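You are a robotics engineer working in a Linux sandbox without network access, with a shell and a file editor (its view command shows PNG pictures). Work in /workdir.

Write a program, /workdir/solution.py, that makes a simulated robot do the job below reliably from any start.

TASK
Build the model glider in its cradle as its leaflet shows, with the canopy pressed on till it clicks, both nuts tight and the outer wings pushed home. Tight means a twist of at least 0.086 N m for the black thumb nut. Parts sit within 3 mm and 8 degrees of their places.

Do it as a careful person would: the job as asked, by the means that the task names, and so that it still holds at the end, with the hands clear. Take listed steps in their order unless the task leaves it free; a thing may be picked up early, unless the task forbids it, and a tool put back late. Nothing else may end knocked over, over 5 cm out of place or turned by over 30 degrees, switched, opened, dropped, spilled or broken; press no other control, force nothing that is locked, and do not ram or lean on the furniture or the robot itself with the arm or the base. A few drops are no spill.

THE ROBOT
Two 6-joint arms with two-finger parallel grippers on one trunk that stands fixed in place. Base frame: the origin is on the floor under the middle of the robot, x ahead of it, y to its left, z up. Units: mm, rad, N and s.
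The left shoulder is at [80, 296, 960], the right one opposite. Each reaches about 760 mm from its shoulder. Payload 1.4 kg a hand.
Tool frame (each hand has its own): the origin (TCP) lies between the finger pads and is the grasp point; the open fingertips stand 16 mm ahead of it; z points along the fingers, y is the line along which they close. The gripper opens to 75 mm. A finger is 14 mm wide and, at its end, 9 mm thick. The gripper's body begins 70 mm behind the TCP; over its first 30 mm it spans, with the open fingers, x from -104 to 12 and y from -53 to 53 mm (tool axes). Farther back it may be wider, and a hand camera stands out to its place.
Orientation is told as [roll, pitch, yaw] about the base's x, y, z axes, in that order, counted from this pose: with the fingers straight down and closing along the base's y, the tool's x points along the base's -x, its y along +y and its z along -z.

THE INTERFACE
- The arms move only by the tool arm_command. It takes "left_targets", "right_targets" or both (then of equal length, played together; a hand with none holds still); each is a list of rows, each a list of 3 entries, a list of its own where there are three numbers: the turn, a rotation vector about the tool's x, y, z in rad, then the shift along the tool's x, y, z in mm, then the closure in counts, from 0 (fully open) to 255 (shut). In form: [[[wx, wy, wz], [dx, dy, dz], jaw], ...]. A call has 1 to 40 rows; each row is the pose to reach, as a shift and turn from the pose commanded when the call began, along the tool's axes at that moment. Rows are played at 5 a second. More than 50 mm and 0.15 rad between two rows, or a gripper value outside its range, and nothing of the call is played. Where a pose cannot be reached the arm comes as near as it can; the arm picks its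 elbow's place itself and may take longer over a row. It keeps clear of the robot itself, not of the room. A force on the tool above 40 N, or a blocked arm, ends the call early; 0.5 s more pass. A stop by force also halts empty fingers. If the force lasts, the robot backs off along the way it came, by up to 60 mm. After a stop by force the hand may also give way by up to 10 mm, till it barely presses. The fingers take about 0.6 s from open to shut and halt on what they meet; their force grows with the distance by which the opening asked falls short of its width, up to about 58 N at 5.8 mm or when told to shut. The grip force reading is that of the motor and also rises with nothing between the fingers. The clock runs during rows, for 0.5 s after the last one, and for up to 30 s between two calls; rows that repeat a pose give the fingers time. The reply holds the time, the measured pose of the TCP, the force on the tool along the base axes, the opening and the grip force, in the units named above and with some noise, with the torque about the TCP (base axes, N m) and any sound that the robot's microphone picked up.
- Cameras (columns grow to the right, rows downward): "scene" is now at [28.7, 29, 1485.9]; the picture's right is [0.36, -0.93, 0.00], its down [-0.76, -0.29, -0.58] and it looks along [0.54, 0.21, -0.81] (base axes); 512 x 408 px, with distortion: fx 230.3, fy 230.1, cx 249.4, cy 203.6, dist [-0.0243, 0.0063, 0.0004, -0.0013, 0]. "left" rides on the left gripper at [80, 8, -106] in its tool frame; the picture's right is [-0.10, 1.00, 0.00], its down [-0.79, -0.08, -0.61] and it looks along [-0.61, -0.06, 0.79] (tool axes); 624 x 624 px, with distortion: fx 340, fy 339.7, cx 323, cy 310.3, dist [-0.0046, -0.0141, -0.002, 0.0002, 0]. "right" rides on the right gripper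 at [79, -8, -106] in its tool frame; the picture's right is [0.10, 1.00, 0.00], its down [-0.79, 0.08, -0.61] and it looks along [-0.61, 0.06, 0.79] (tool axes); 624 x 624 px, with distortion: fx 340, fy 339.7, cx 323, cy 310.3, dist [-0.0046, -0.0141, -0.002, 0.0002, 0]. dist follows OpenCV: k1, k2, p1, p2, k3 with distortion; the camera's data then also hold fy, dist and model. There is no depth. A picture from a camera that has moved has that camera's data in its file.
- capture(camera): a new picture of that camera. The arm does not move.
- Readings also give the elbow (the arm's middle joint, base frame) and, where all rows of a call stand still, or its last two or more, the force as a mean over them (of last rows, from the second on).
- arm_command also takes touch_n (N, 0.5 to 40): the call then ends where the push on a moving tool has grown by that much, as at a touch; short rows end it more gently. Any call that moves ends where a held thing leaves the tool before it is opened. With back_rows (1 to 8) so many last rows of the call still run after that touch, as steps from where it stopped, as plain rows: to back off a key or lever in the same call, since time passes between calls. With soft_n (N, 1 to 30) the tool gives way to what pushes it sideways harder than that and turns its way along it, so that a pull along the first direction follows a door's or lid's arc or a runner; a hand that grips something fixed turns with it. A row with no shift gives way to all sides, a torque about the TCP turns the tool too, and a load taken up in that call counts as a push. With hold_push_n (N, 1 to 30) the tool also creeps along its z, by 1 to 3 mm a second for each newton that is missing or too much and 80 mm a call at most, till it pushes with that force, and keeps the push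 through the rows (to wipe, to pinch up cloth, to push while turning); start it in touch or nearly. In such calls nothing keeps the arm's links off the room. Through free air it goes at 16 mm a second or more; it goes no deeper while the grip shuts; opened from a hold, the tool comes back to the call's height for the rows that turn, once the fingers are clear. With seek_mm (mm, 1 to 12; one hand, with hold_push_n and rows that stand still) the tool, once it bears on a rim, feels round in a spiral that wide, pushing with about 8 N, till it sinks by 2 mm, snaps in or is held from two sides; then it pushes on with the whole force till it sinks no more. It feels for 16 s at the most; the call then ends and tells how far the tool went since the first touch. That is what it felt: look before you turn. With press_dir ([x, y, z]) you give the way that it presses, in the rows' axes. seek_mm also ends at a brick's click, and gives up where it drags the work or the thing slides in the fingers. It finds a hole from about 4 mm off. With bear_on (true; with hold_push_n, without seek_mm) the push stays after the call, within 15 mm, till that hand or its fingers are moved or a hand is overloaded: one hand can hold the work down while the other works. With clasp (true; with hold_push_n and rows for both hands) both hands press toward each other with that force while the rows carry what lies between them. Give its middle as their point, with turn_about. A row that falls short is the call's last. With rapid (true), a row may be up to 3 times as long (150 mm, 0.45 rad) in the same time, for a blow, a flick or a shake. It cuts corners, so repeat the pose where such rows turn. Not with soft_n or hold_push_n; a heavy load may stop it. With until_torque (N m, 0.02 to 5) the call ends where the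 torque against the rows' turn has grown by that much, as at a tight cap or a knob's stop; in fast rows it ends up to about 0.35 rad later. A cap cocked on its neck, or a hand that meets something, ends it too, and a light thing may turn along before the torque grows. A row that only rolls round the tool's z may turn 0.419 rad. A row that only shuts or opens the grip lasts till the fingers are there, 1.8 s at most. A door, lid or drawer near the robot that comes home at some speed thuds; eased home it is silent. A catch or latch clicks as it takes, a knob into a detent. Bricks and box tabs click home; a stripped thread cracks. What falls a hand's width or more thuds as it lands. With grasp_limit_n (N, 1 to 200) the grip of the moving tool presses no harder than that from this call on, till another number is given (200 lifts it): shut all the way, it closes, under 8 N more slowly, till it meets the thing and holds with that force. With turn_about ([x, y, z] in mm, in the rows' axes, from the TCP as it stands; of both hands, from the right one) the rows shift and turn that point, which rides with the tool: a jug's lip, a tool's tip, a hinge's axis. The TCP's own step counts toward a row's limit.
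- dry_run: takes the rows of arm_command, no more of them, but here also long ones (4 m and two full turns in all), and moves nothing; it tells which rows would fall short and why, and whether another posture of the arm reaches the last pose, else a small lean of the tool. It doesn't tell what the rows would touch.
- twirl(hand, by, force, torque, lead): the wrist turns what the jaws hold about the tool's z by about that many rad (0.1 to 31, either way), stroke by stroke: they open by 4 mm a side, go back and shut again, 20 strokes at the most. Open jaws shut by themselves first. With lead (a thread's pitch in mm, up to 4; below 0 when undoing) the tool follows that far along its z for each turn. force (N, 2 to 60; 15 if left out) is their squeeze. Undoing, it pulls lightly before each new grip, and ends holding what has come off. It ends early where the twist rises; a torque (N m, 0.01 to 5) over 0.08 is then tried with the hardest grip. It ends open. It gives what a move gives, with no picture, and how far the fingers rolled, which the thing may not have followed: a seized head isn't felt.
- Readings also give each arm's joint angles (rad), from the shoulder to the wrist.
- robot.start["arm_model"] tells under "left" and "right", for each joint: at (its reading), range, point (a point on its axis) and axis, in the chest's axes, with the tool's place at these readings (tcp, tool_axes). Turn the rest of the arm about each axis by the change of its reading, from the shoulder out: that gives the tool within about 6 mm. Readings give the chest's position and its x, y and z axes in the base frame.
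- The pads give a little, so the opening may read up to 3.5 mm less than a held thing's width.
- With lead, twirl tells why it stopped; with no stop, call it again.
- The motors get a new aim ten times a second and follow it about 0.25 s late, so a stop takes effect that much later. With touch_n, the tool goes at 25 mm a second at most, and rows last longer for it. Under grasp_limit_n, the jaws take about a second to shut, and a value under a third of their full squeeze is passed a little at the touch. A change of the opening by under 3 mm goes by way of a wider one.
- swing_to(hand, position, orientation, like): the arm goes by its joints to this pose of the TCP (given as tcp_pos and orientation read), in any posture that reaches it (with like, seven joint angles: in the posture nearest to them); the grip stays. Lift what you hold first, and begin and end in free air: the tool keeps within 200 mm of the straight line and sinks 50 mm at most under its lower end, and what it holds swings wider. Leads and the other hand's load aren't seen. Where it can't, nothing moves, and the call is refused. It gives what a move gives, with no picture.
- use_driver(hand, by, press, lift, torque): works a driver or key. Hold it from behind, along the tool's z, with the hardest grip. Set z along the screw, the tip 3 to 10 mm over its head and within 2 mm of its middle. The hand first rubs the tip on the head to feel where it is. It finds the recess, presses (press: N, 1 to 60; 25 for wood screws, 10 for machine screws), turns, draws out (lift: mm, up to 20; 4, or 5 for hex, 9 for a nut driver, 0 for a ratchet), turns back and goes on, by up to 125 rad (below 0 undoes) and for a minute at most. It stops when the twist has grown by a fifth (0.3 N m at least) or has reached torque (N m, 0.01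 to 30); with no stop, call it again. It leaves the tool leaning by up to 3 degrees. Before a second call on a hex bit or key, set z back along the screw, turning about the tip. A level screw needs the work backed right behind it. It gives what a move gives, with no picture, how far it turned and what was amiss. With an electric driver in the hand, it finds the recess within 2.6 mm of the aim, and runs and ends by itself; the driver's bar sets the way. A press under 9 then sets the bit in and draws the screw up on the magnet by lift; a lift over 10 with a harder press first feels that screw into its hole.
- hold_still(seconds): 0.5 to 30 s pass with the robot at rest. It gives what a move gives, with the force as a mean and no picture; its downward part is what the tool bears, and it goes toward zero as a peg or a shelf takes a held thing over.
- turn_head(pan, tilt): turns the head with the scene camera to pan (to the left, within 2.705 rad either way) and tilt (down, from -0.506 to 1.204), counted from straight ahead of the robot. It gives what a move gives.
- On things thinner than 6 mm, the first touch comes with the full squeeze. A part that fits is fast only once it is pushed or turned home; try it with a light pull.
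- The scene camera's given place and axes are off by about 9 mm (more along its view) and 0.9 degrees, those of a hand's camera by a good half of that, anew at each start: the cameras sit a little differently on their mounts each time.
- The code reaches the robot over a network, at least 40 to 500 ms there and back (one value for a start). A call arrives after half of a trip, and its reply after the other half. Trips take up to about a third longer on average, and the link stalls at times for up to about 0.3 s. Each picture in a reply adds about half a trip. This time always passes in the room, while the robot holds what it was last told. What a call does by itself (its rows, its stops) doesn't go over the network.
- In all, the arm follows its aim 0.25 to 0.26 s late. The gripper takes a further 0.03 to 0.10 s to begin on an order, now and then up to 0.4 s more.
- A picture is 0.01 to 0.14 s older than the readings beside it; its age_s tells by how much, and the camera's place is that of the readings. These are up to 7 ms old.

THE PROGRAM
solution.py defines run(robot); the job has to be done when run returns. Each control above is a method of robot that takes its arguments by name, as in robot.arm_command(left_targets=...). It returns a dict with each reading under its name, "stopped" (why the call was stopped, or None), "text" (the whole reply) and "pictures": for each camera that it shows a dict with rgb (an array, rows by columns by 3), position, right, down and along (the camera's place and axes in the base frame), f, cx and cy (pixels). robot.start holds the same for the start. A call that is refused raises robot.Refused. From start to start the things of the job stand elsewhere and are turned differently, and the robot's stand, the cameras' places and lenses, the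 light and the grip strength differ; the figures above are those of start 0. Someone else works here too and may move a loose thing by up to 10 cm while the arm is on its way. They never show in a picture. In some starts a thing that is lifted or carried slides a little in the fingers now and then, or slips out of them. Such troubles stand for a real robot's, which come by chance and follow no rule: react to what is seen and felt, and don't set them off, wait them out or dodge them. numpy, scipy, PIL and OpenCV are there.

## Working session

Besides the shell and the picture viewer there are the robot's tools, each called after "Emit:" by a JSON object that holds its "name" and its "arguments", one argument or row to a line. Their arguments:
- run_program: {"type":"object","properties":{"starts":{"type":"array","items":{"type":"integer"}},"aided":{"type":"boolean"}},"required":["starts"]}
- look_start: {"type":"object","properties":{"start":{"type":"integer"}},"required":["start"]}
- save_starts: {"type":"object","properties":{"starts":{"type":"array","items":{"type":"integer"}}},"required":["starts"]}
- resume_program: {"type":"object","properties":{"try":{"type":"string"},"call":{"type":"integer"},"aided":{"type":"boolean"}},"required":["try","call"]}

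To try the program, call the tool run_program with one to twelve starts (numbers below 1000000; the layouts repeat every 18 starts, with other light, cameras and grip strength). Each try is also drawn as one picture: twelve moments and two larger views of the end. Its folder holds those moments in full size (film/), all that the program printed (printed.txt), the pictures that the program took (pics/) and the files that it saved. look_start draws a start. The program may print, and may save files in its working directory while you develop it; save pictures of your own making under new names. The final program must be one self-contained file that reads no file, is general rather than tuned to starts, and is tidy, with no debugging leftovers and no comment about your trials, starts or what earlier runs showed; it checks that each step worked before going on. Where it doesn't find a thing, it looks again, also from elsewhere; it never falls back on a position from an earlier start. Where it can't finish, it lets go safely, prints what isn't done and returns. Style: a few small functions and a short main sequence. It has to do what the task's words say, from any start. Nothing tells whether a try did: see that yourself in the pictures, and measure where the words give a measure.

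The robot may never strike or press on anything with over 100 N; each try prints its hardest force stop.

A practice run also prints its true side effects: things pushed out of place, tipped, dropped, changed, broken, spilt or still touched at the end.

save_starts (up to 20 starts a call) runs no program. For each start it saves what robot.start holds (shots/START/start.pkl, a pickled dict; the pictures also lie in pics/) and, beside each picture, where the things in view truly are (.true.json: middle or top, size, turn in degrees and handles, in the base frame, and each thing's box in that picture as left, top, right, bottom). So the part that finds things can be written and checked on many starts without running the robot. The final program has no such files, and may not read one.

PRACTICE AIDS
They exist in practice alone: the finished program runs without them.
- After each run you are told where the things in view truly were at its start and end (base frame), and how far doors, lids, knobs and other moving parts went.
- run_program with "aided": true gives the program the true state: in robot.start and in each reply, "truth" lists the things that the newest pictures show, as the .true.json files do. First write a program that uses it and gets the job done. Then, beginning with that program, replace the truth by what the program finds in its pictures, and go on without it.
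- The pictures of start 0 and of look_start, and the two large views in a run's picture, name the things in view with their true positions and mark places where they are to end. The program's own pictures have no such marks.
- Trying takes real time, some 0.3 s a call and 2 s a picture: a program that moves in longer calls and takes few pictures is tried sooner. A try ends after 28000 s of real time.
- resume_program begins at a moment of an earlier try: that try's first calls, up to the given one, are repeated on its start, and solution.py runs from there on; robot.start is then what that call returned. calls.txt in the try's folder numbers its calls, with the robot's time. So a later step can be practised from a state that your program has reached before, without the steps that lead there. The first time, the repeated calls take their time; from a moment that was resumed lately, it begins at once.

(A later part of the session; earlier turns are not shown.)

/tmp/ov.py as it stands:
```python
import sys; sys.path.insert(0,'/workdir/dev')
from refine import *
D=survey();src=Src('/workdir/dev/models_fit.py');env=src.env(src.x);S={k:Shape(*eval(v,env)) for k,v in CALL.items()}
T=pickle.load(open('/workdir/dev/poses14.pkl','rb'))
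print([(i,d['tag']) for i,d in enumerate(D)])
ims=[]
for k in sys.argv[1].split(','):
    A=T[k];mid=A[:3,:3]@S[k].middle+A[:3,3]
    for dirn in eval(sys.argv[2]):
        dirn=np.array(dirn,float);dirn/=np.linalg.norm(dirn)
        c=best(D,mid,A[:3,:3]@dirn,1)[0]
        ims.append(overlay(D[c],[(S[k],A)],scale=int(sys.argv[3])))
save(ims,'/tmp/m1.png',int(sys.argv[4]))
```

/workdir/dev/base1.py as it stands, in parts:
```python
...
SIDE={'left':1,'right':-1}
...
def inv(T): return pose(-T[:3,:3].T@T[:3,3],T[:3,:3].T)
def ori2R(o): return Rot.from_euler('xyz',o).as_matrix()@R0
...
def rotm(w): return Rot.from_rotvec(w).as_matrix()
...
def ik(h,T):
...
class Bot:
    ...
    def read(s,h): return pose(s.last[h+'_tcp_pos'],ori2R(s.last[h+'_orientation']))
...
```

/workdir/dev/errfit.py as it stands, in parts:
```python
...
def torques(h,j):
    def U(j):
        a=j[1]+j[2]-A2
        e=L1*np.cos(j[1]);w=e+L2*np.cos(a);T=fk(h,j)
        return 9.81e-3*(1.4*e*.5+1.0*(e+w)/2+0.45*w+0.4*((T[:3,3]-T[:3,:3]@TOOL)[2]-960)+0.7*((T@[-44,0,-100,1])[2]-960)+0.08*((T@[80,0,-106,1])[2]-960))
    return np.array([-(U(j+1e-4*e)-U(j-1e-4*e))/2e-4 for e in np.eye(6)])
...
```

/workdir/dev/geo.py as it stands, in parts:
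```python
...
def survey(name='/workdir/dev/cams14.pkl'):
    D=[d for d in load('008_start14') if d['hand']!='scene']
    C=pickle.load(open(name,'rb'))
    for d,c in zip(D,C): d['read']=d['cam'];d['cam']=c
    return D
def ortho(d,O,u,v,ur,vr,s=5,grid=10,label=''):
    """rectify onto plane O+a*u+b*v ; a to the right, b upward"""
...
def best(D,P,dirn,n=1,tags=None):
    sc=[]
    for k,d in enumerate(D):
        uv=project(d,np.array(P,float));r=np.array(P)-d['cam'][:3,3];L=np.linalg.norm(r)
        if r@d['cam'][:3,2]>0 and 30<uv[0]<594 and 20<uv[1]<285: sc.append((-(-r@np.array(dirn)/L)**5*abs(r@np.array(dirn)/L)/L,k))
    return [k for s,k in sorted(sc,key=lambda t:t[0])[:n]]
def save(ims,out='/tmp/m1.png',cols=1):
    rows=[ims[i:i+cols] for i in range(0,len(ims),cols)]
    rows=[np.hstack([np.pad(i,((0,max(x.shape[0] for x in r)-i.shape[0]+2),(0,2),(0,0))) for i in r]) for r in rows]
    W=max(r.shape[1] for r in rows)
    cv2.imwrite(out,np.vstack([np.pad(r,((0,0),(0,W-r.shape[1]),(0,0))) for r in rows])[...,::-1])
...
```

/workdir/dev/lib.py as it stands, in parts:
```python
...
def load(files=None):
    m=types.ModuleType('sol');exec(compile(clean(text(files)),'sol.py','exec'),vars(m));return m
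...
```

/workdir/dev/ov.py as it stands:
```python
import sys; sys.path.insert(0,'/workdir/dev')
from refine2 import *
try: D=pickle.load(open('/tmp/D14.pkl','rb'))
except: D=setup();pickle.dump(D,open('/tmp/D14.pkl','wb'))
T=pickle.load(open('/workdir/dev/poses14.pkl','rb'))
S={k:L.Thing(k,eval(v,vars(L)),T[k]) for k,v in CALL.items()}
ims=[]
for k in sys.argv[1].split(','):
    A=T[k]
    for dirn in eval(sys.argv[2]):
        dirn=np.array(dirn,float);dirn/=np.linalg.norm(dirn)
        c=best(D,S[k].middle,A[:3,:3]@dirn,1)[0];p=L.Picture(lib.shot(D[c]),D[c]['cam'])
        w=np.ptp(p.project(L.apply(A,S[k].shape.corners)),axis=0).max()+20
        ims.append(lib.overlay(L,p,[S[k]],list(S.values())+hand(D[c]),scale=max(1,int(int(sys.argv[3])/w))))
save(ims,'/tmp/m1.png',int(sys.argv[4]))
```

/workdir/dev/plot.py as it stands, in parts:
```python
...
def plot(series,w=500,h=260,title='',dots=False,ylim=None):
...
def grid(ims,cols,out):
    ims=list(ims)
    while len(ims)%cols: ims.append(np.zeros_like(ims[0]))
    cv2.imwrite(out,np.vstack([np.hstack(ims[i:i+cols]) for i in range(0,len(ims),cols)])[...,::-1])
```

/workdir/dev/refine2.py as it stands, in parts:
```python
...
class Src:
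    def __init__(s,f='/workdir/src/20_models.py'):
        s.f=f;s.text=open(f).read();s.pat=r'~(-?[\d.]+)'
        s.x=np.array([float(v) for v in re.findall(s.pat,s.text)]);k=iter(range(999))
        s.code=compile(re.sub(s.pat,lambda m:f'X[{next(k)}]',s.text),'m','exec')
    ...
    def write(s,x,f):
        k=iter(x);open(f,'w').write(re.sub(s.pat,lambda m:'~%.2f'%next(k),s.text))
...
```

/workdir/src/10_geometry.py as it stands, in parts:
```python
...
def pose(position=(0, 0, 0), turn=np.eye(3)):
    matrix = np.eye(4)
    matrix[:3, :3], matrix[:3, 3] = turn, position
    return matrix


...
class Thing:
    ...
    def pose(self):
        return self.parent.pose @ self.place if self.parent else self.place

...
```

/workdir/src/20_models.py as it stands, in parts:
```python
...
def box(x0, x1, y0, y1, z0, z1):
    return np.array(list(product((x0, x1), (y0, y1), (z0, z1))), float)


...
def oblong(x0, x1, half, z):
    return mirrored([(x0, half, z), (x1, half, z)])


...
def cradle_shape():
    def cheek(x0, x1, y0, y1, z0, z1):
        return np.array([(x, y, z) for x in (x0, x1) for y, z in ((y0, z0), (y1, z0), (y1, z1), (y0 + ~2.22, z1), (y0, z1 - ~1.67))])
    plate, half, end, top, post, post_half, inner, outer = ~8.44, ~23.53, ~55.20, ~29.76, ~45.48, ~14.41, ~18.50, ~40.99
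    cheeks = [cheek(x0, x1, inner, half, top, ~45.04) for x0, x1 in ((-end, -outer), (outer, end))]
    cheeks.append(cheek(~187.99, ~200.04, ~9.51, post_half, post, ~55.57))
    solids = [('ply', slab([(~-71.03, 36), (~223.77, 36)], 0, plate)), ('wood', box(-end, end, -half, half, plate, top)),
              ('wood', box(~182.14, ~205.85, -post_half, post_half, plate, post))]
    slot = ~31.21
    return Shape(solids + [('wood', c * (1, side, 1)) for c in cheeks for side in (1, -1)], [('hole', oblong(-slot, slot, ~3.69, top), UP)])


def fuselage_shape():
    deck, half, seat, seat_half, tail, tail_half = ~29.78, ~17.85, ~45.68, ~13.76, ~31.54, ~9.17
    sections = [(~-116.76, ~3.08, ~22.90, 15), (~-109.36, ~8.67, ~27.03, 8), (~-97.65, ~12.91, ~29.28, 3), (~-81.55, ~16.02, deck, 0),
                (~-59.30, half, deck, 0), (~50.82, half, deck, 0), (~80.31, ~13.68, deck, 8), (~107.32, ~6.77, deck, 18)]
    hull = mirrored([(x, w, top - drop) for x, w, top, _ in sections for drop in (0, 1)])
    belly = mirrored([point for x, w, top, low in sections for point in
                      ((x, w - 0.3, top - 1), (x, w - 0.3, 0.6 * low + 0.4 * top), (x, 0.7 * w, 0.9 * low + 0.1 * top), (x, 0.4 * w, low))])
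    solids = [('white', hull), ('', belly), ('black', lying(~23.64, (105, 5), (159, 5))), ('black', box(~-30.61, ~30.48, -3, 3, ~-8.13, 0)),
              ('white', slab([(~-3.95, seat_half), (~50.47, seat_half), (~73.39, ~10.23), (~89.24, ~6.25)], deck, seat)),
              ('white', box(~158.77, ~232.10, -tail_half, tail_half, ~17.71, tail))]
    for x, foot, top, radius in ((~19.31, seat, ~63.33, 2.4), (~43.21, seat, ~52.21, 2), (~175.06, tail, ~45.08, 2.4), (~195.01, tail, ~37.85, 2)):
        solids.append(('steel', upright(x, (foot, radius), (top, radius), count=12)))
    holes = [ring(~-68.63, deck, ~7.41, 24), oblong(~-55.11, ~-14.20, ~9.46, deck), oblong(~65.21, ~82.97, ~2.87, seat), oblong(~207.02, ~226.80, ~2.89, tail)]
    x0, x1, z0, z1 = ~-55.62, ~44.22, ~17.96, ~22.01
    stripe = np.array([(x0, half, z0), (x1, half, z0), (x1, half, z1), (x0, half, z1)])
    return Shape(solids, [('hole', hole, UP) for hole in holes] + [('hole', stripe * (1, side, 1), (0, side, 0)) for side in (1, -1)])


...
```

View /tmp/m1.png

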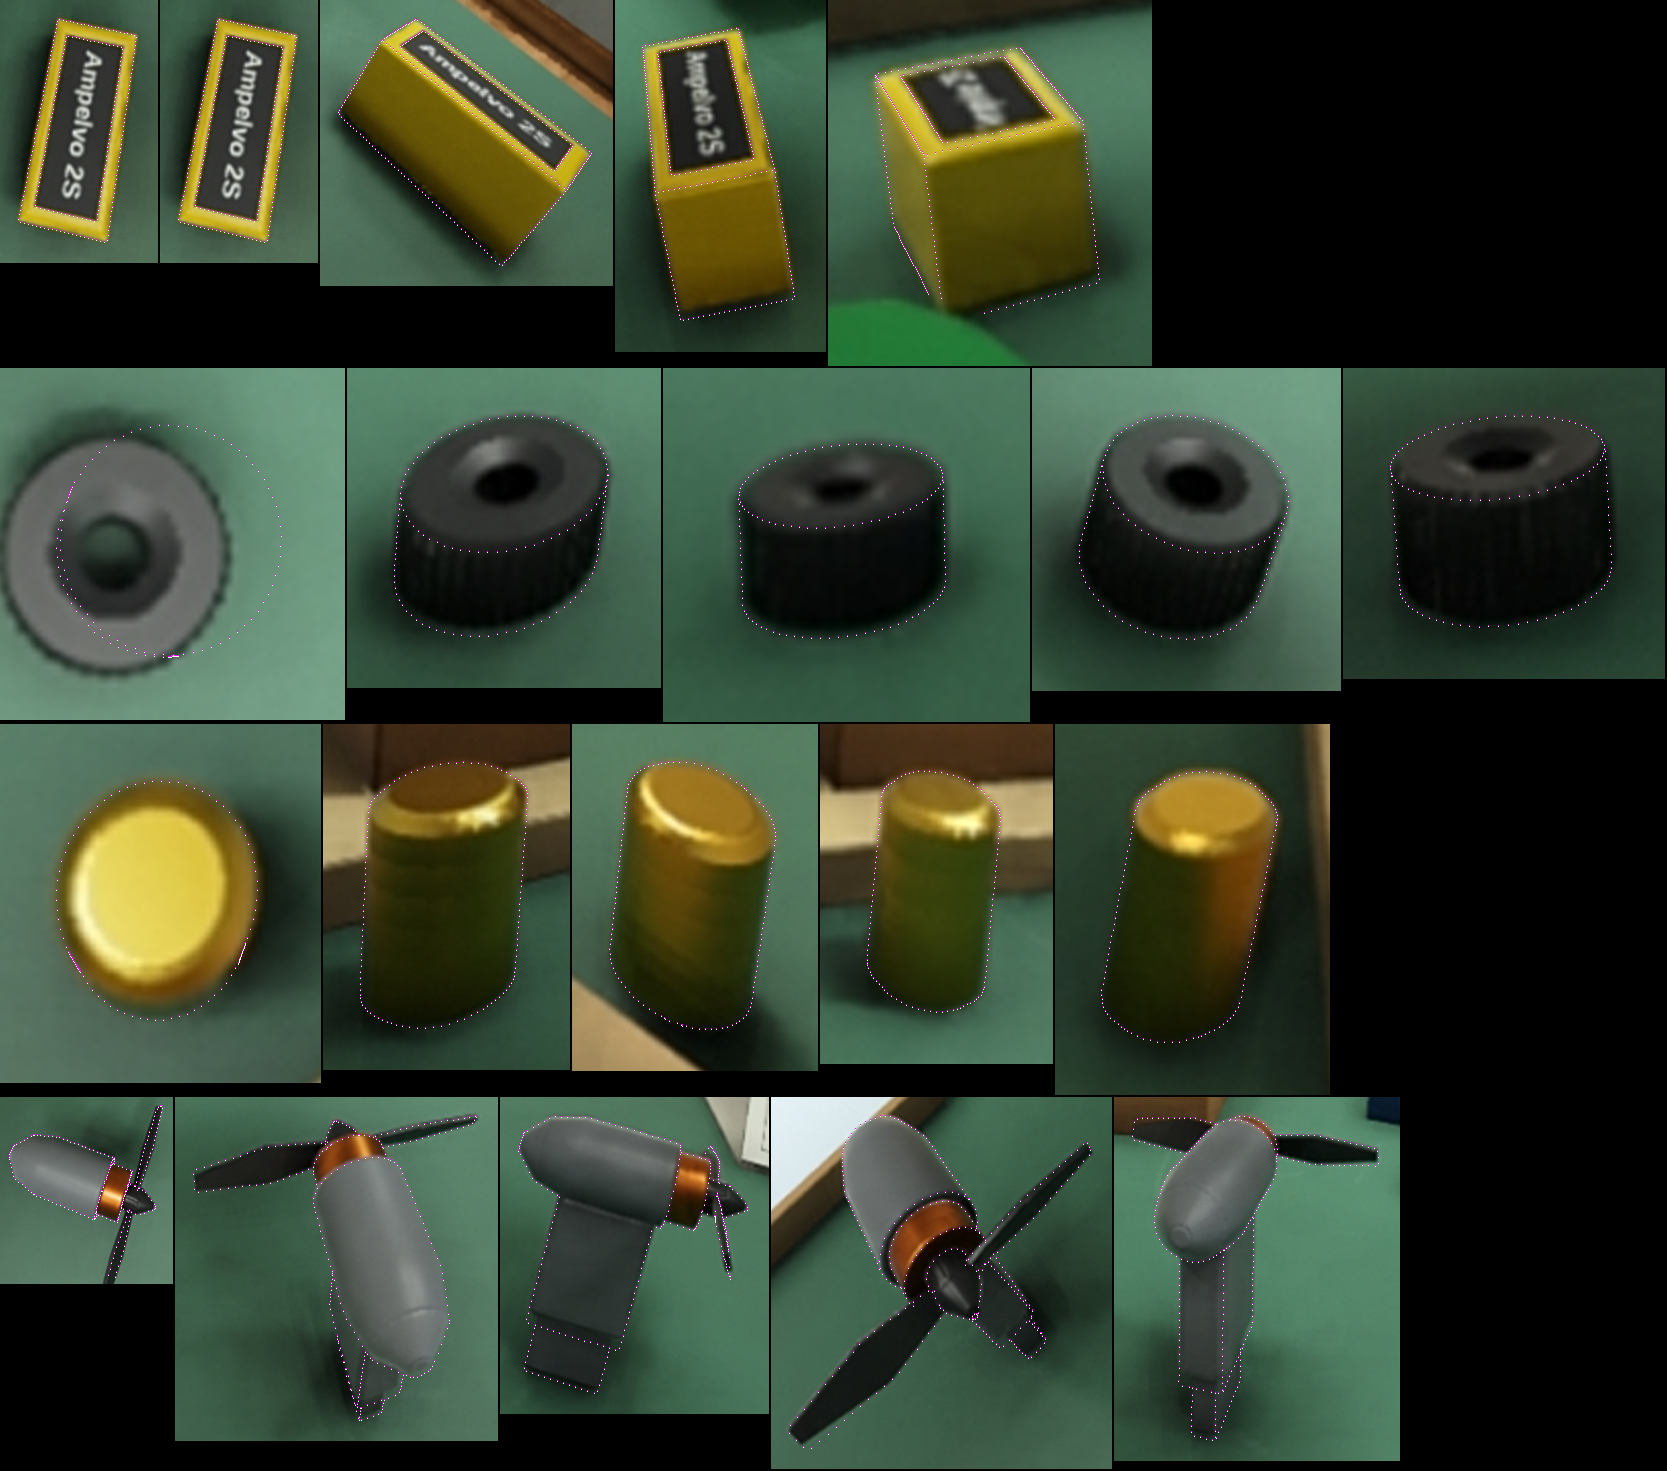

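```bash
cd /workdir; python dev/ov.py canopy,centre,fin "[(0,0,1),(0,1,.3),(-1,0,.4)]" 620 3; cp /tmp/m1.png /tmp/m2.png; python dev/ov.py fuselage,cradle "[(0,1,.6),(0,-1,.5)]" 1800 1
```

```text
(no output)
```

View /tmp/m2.png

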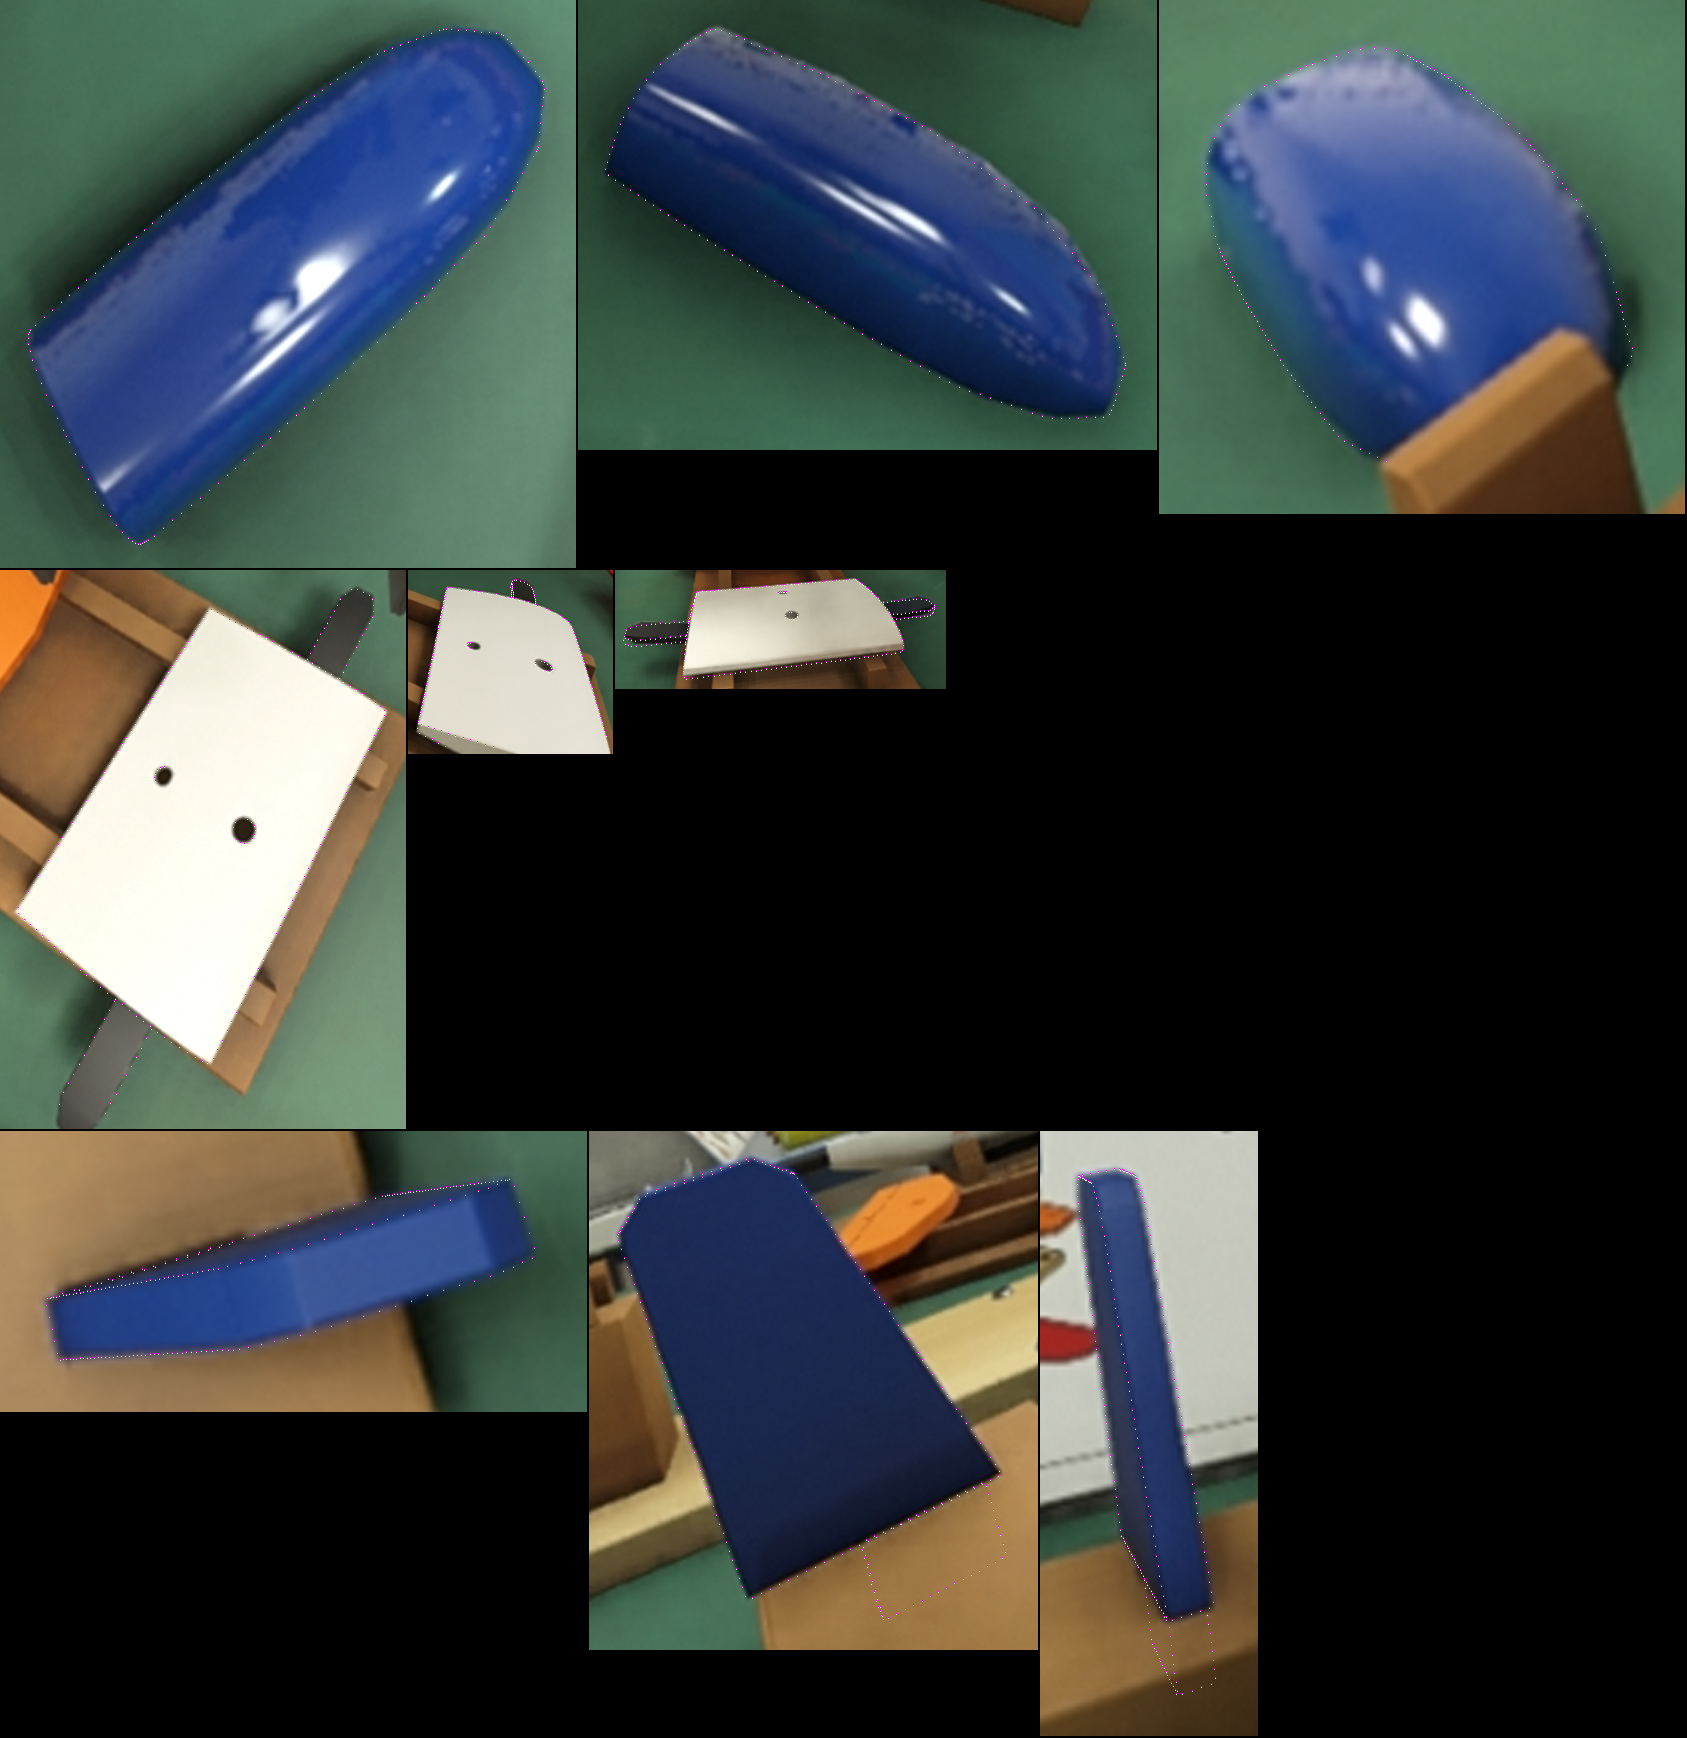

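View /tmp/m1.png

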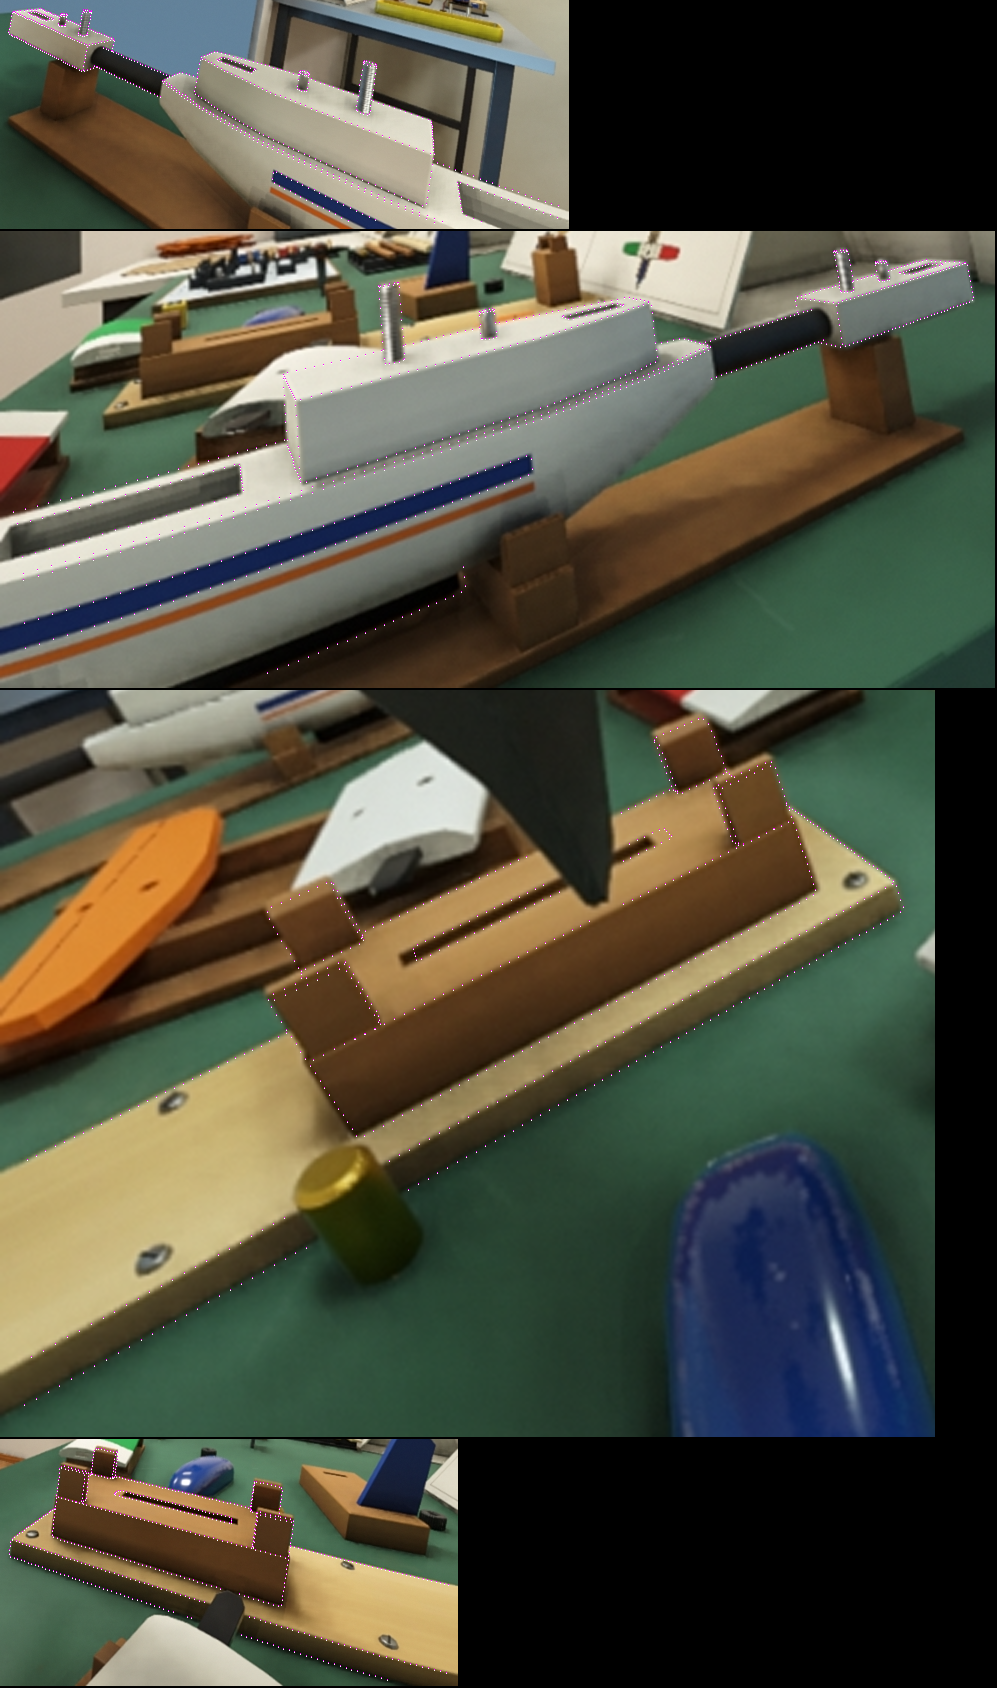

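```bash
cd /workdir; cat > /tmp/o1.py <<'E'
import sys; sys.path.insert(0,'/workdir/dev')
from geo import *
D=survey();T=pickle.load(open('/workdir/dev/poses14.pkl','rb'))
def br(i,g=.6): return (255*(i/255.)**g).astype('u1')
A=T['cradle'];O=(A@[0,0,29.8,1])[:3]
ims=[ortho(D[c],O,A[:3,0],A[:3,1],(-60,60),(-26,26),s=7,grid=5) for c in best(D,O,(0,0,1),4)]
A=T['fuselage']
for s in (1,-1):
  O=(A@[0,3*s,0,1])[:3]
  dirn=A[:3,:3]@[0,s*.97,.2]
  ims+=[br(ortho(D[c],O,A[:3,0],A[:3,2],(-60,60),(-20,25),s=7,grid=5),.45) for c in best(D,O,dirn,2)]
save(ims,cols=2)
E
python /tmp/o1.py
```

```text
(no output)
```

View /tmp/m1.png

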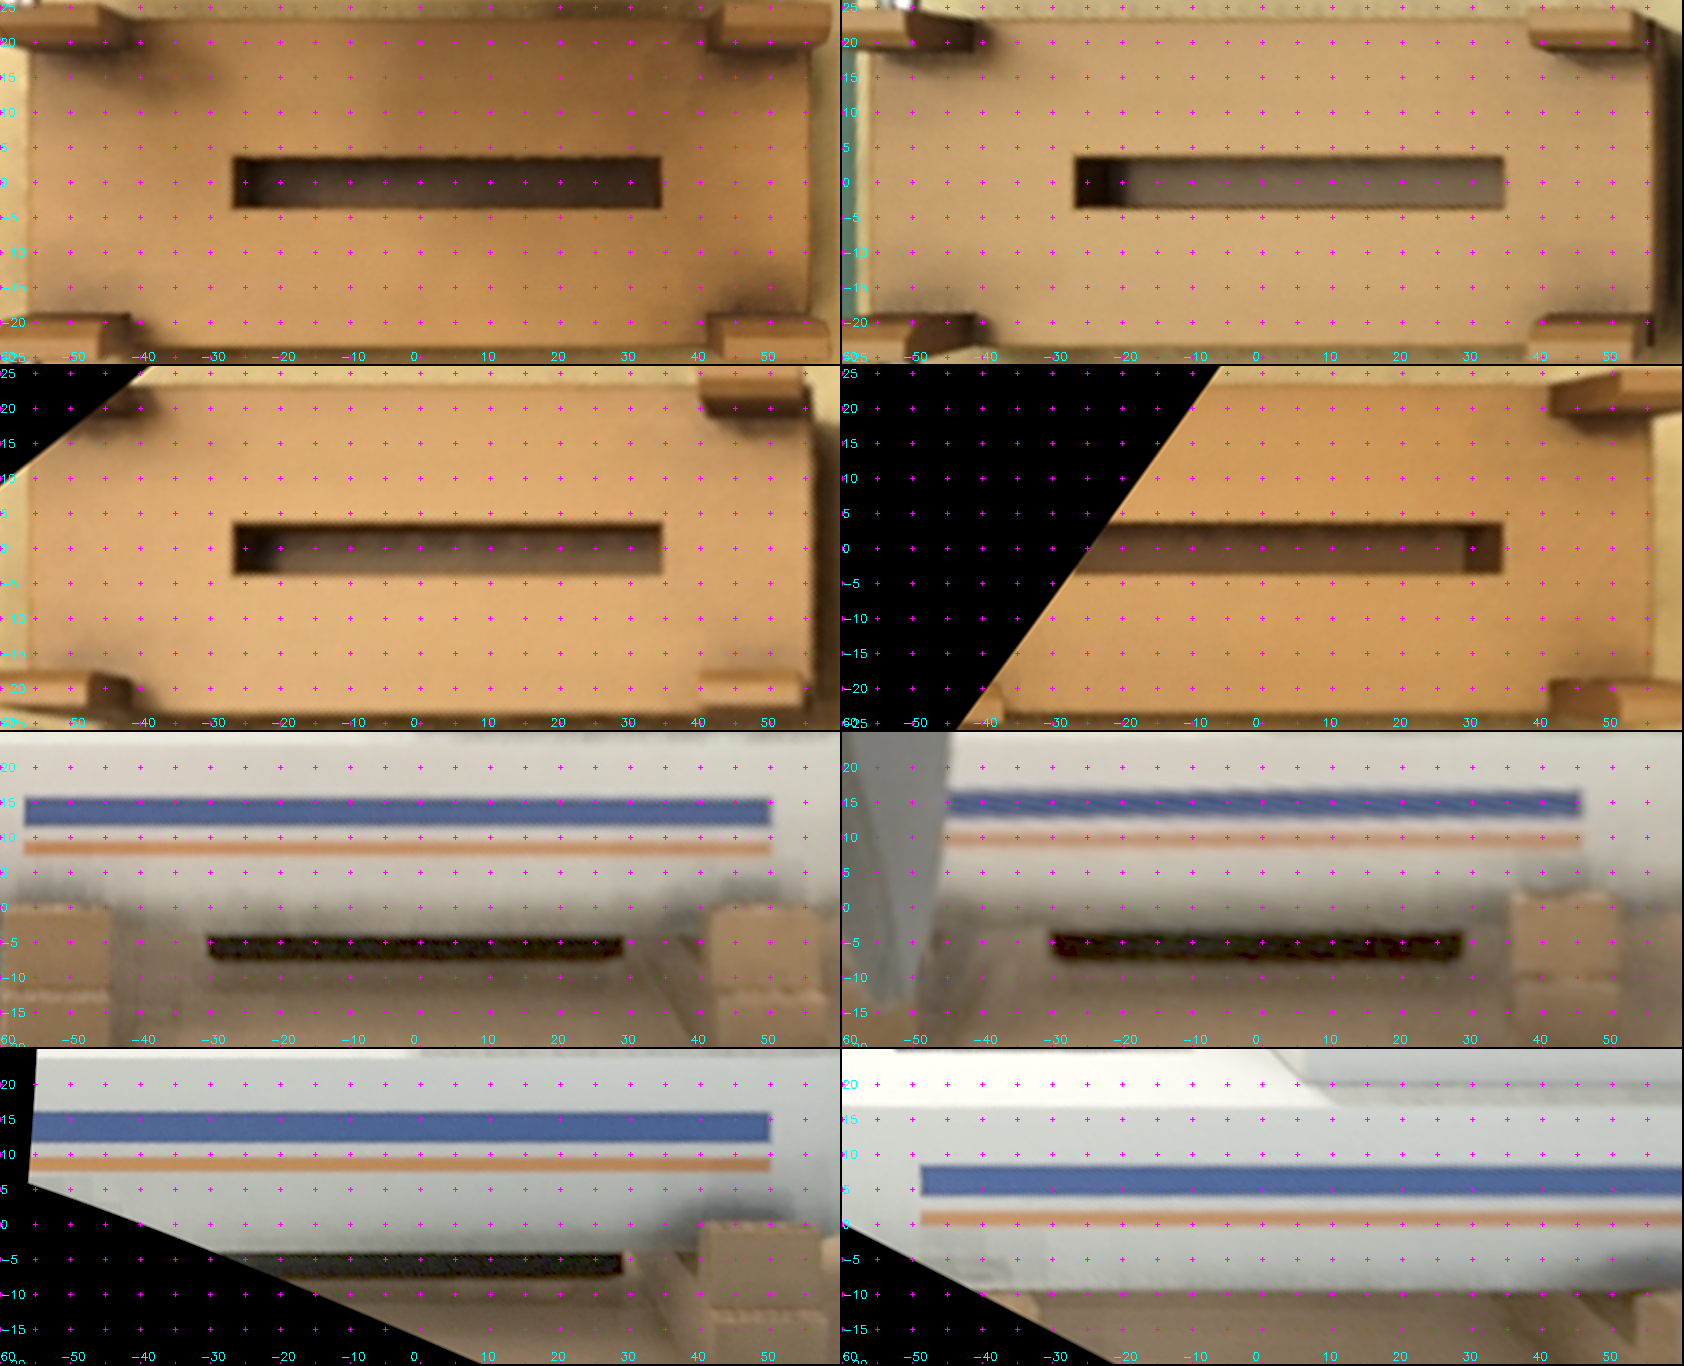

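```bash
cd /workdir; python - <<'E'
s=open('src/20_models.py').read()
s=s.replace("    slot = ~31.21\n","").replace("oblong(-slot, slot, ~3.69, top)","oblong(~-26.8, ~34.7, ~3.69, top)").replace("box(~-30.61, ~30.48, -3, 3, ~-8.13, 0)","box(~-30.4, ~29.3, -3, 3, ~-8.13, 0)")
open('src/20_models.py','w').write(s)
E
cat > /tmp/j1.py <<'E'
import sys; sys.path.insert(0,'/workdir/dev')
from geo import *
from errfit import torques
for run in ('008_start14','006_start7','005_start14'):
  L=pickle.load(open(f'/workdir/runs/{run}/log.pkl','rb'))
  for h in SIDE:
    R=[]
    for l in L:
        if l['name']=='arm_command' and h+'_targets' in l['kw']:
            rows=l['kw'][h+'_targets'];T=l['cmd'][h];jc=ik(h,T);jm=ik(h,pose(l['rep'][h+'_tcp_pos'],ori2R(l['rep'][h+'_orientation'])))
            def P(r): return pose(r[1],rotm(r[0]))
            B=T@inv(P(rows[-1]));prev=[B]+[B@P(r) for r in rows];prev=[p for p in prev if np.abs(p-T).max()>1e-6]
            if not prev: continue
            R.append(np.r_[(jm-jc)*1e3,np.sign(jc-ik(h,prev[-1])),torques(h,jm),(jc-ik(h,prev[-1]))*1e3])
    if len(R)<10: continue
    R=np.array(R);print(run,h,len(R))
    for k in range(6):
        m=np.abs(R[:,18+k])>8
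        if m.sum()<5: continue
        A=np.c_[np.ones(len(R)),R[:,6+k],R[:,12+k],R[:,6+k]*np.abs(R[:,12+k])][m];c=np.linalg.lstsq(A,R[m,k],rcond=1e-6)[0];print(' ',k,m.sum(),c,'res',np.std(R[m,k]-A@c).round(2),'tau',R[:,12+k].min().round(2),R[:,12+k].max().round(2))
E
python /tmp/j1.py
```

```text
008_start14 left 47
  0 24 [ 0.78 -3.06  0.    0.  ] res 2.81 tau -0.0 -0.0
  1 40 [ 2.74  0.09 -0.18 -0.93] res 3.51 tau 3.19 13.63
  2 27 [ -1.98 -11.73   0.47   1.06] res 5.0 tau 3.15 5.87
  3 27 [ 0.48 -7.58  5.34  5.3 ] res 4.43 tau -0.62 1.13
  4 28 [-0.51 -4.82  4.62  1.1 ] res 2.5 tau -0.41 0.36
  5 29 [-0.87 -5.86 -4.95 -0.82] res 2.99 tau -0.07 0.04
008_start14 right 55
  0 33 [ 0.2  -3.53  0.    0.  ] res 2.16 tau -0.0 -0.0
  1 48 [-0.61 -3.04  0.07 -0.49] res 3.63 tau 2.81 13.15
  2 29 [  8.95 -19.8   -1.45   2.82] res 3.92 tau 3.65 6.04
  3 30 [-2.18 -3.68  1.54 -2.72] res 4.3 tau -0.62 1.12
  4 31 [-1.3  -5.77  3.04  4.5 ] res 2.6 tau -0.39 0.35
  5 31 [ 0.07 -5.   28.53  2.35] res 2.2 tau -0.06 0.04
006_start7 right 260
005_start14 left 81
  0 38 [ 0.45 -3.67  0.    0.  ] res 3.27 tau -0.0 -0.0
  1 37 [-1.12 -5.39  0.19 -0.31] res 3.6 tau 2.12 12.4
  2 41 [ 5.84  1.6  -0.85 -1.51] res 6.66 tau 5.09 6.16
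  3 36 [-4.38 -6.19  6.96  0.72] res 4.91 tau -0.1 0.98
  4 37 [ 0.6  -3.63 13.07 -3.28] res 3.03 tau -0.14 0.12
  5 41 [  -0.25   -4.77 2667.54 5830.17] res 2.46 tau -0.0 0.0
005_start14 right 81
  0 35 [ 0.66 -3.34  0.    0.  ] res 2.7 tau -0.0 -0.0
  1 37 [-4.82 -8.18  0.48  0.16] res 4.13 tau 3.4 12.46
  2 37 [-19.6   -1.81   3.85  -0.38] res 7.36 tau 5.07 6.11
  3 35 [-1.34 -2.82  0.99 -6.49] res 5.21 tau -0.1 0.94
  4 39 [-0.65 -5.08 15.07 14.32] res 3.14 tau -0.16 0.2
  5 40 [  -0.95   -4.08 2534.51 2242.58] res 3.07 tau -0.0 0.0
```

```bash
cd /workdir; cat dev/plot.py; cat > /tmp/j2.py <<'E'
import sys; sys.path.insert(0,'/workdir/dev')
from geo import *
import plot,inspect
L=pickle.load(open(f'/workdir/runs/006_start7/log.pkl','rb'));h='right'
import itertools
print([(k,len(list(g))) for k,g in itertools.groupby([(l['name'],l['tag'],len(l['kw'].get(h+'_targets',[]))) for l in L])][:40])
print(L[20]['rep']['text']);print(L[20]['kw'])
E
python /tmp/j2.py
```

```text
import numpy as np, cv2
COL=[(200,0,0),(0,150,0),(0,0,220),(200,120,0),(150,0,150),(0,150,150),(90,90,90),(0,0,0)]
def plot(series,w=500,h=260,title='',dots=False,ylim=None):
    im=np.full((h,w,3),255,'u1')
    X=np.concatenate([np.asarray(s[0],float) for s in series]);Y=np.concatenate([np.asarray(s[1],float) for s in series])
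    x0,x1=X.min(),X.max();y0,y1=ylim or (Y.min(),Y.max()); y1+=1e-9;x1+=1e-9
    f=lambda x,y:(int(40+(x-x0)/(x1-x0)*(w-50)),int(h-20-(y-y0)/(y1-y0)*(h-40)))
    for y in np.linspace(y0,y1,5): cv2.line(im,f(x0,y),f(x1,y),(225,225,225));cv2.putText(im,'%.3g'%y,(0,f(x0,y)[1]),0,0.35,(0,0,0))
    for x in np.linspace(x0,x1,5): cv2.putText(im,'%.3g'%x,(f(x,y0)[0]-12,h-5),0,0.35,(0,0,0))
    if y0<0<y1: cv2.line(im,f(x0,0),f(x1,0),(160,160,160))
    for i,(x,y) in enumerate(series):
        P=[f(a,b) for a,b in zip(x,y)]
        for k,p in enumerate(P):
            cv2.circle(im,p,2,COL[i%8],-1)
            if k and not dots: cv2.line(im,P[k-1],p,COL[i%8])
    cv2.putText(im,title,(50,12),0,0.45,(0,0,0));return im
def grid(ims,cols,out):
    ims=list(ims)
    while len(ims)%cols: ims.append(np.zeros_like(ims[0]))
    cv2.imwrite(out,np.vstack([np.hstack(ims[i:i+cols]) for i in range(0,len(ims),cols)])[...,::-1])
[(('swing_to', '', 0), 1), (('hold_still', 'still', 0), 20), (('arm_command', 'same', 1), 20), (('arm_command', 'step', 1), 260)]
time: 22.5
left_tcp_pos: [252.0, 476.5, 976.7]
left_orientation: [0.014, -0.002, 0.002]
left_wrist_force: [0.6, -0.6, -0.4]
left_mean force: [0.02, 0.14, 0.02]
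left_ft_torque: [0.01, -0.01, 0.02]
left_width: 75.3
left_grasp_force: 0.1
left_joint angles: [-0.635, 0.077, 0.0, 1.759, 1.295, 1.581, -0.634]
left_elbow: [91.1, 323.0, 1221.6]
right_tcp_pos: [518.5, -98.8, 901.6]
right_orientation: [0.009, -0.396, 0.298]
right_wrist_force: [-1.6, -0.5, -0.2]
right_mean force: [-1.07, -0.4, -0.29]
right_ft_torque: [0.02, 0.03, -0.01]
right_width: 74.9
right_grasp_force: 0.1
right_joint angles: [0.415, 0.733, 0.0, 1.14, 0.873, 1.607, 0.11]
right_elbow: [237.9, -218.6, 1158.1]
chest position: [-0.0, 0.0, 959.8]
chest axes: [[1.0, 0.0, 0.0], [0.0, 1.0, 0.0], [0.0, 0.0, 1.0]]
head pan, tilt: [0.012, 1.189]
{'seconds': 0.5}
```

```bash
cd /workdir; cat > /tmp/j2.py <<'E'
import sys; sys.path.insert(0,'/workdir/dev')
from geo import *
from plot import *
L=pickle.load(open(f'/workdir/runs/006_start7/log.pkl','rb'))[41:];h='right'
C=np.array([ik(h,l['cmd'][h]) for l in L]);M=np.array([ik(h,pose(l['rep'][h+'_tcp_pos'],ori2R(l['rep'][h+'_orientation']))) for l in L]);n=np.arange(len(L))
ims=[plot([(n,1e3*(C[:,k]-C[0,k])),(n,1e3*(M[:,k]-C[0,k]))],w=900,h=230,title=f'j{k}') for k in range(6)]
P=np.array([l['cmd'][h][:3,3] for l in L]);Q=np.array([l['rep'][h+'_tcp_pos'] for l in L]);F=np.array([l['rep'][h+'_wrist_force'] for l in L])
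ims+=[plot([(n,P[:,k]-P[0,k]),(n,Q[:,k]-P[0,k])],w=900,h=230,title='xyz'[k]) for k in range(3)]+[plot([(n,F[:,k]) for k in range(3)],w=900,h=230,title='F')]
grid(ims,2,'/tmp/m1.png')
E
python /tmp/j2.py
```

```text
(no output)
```

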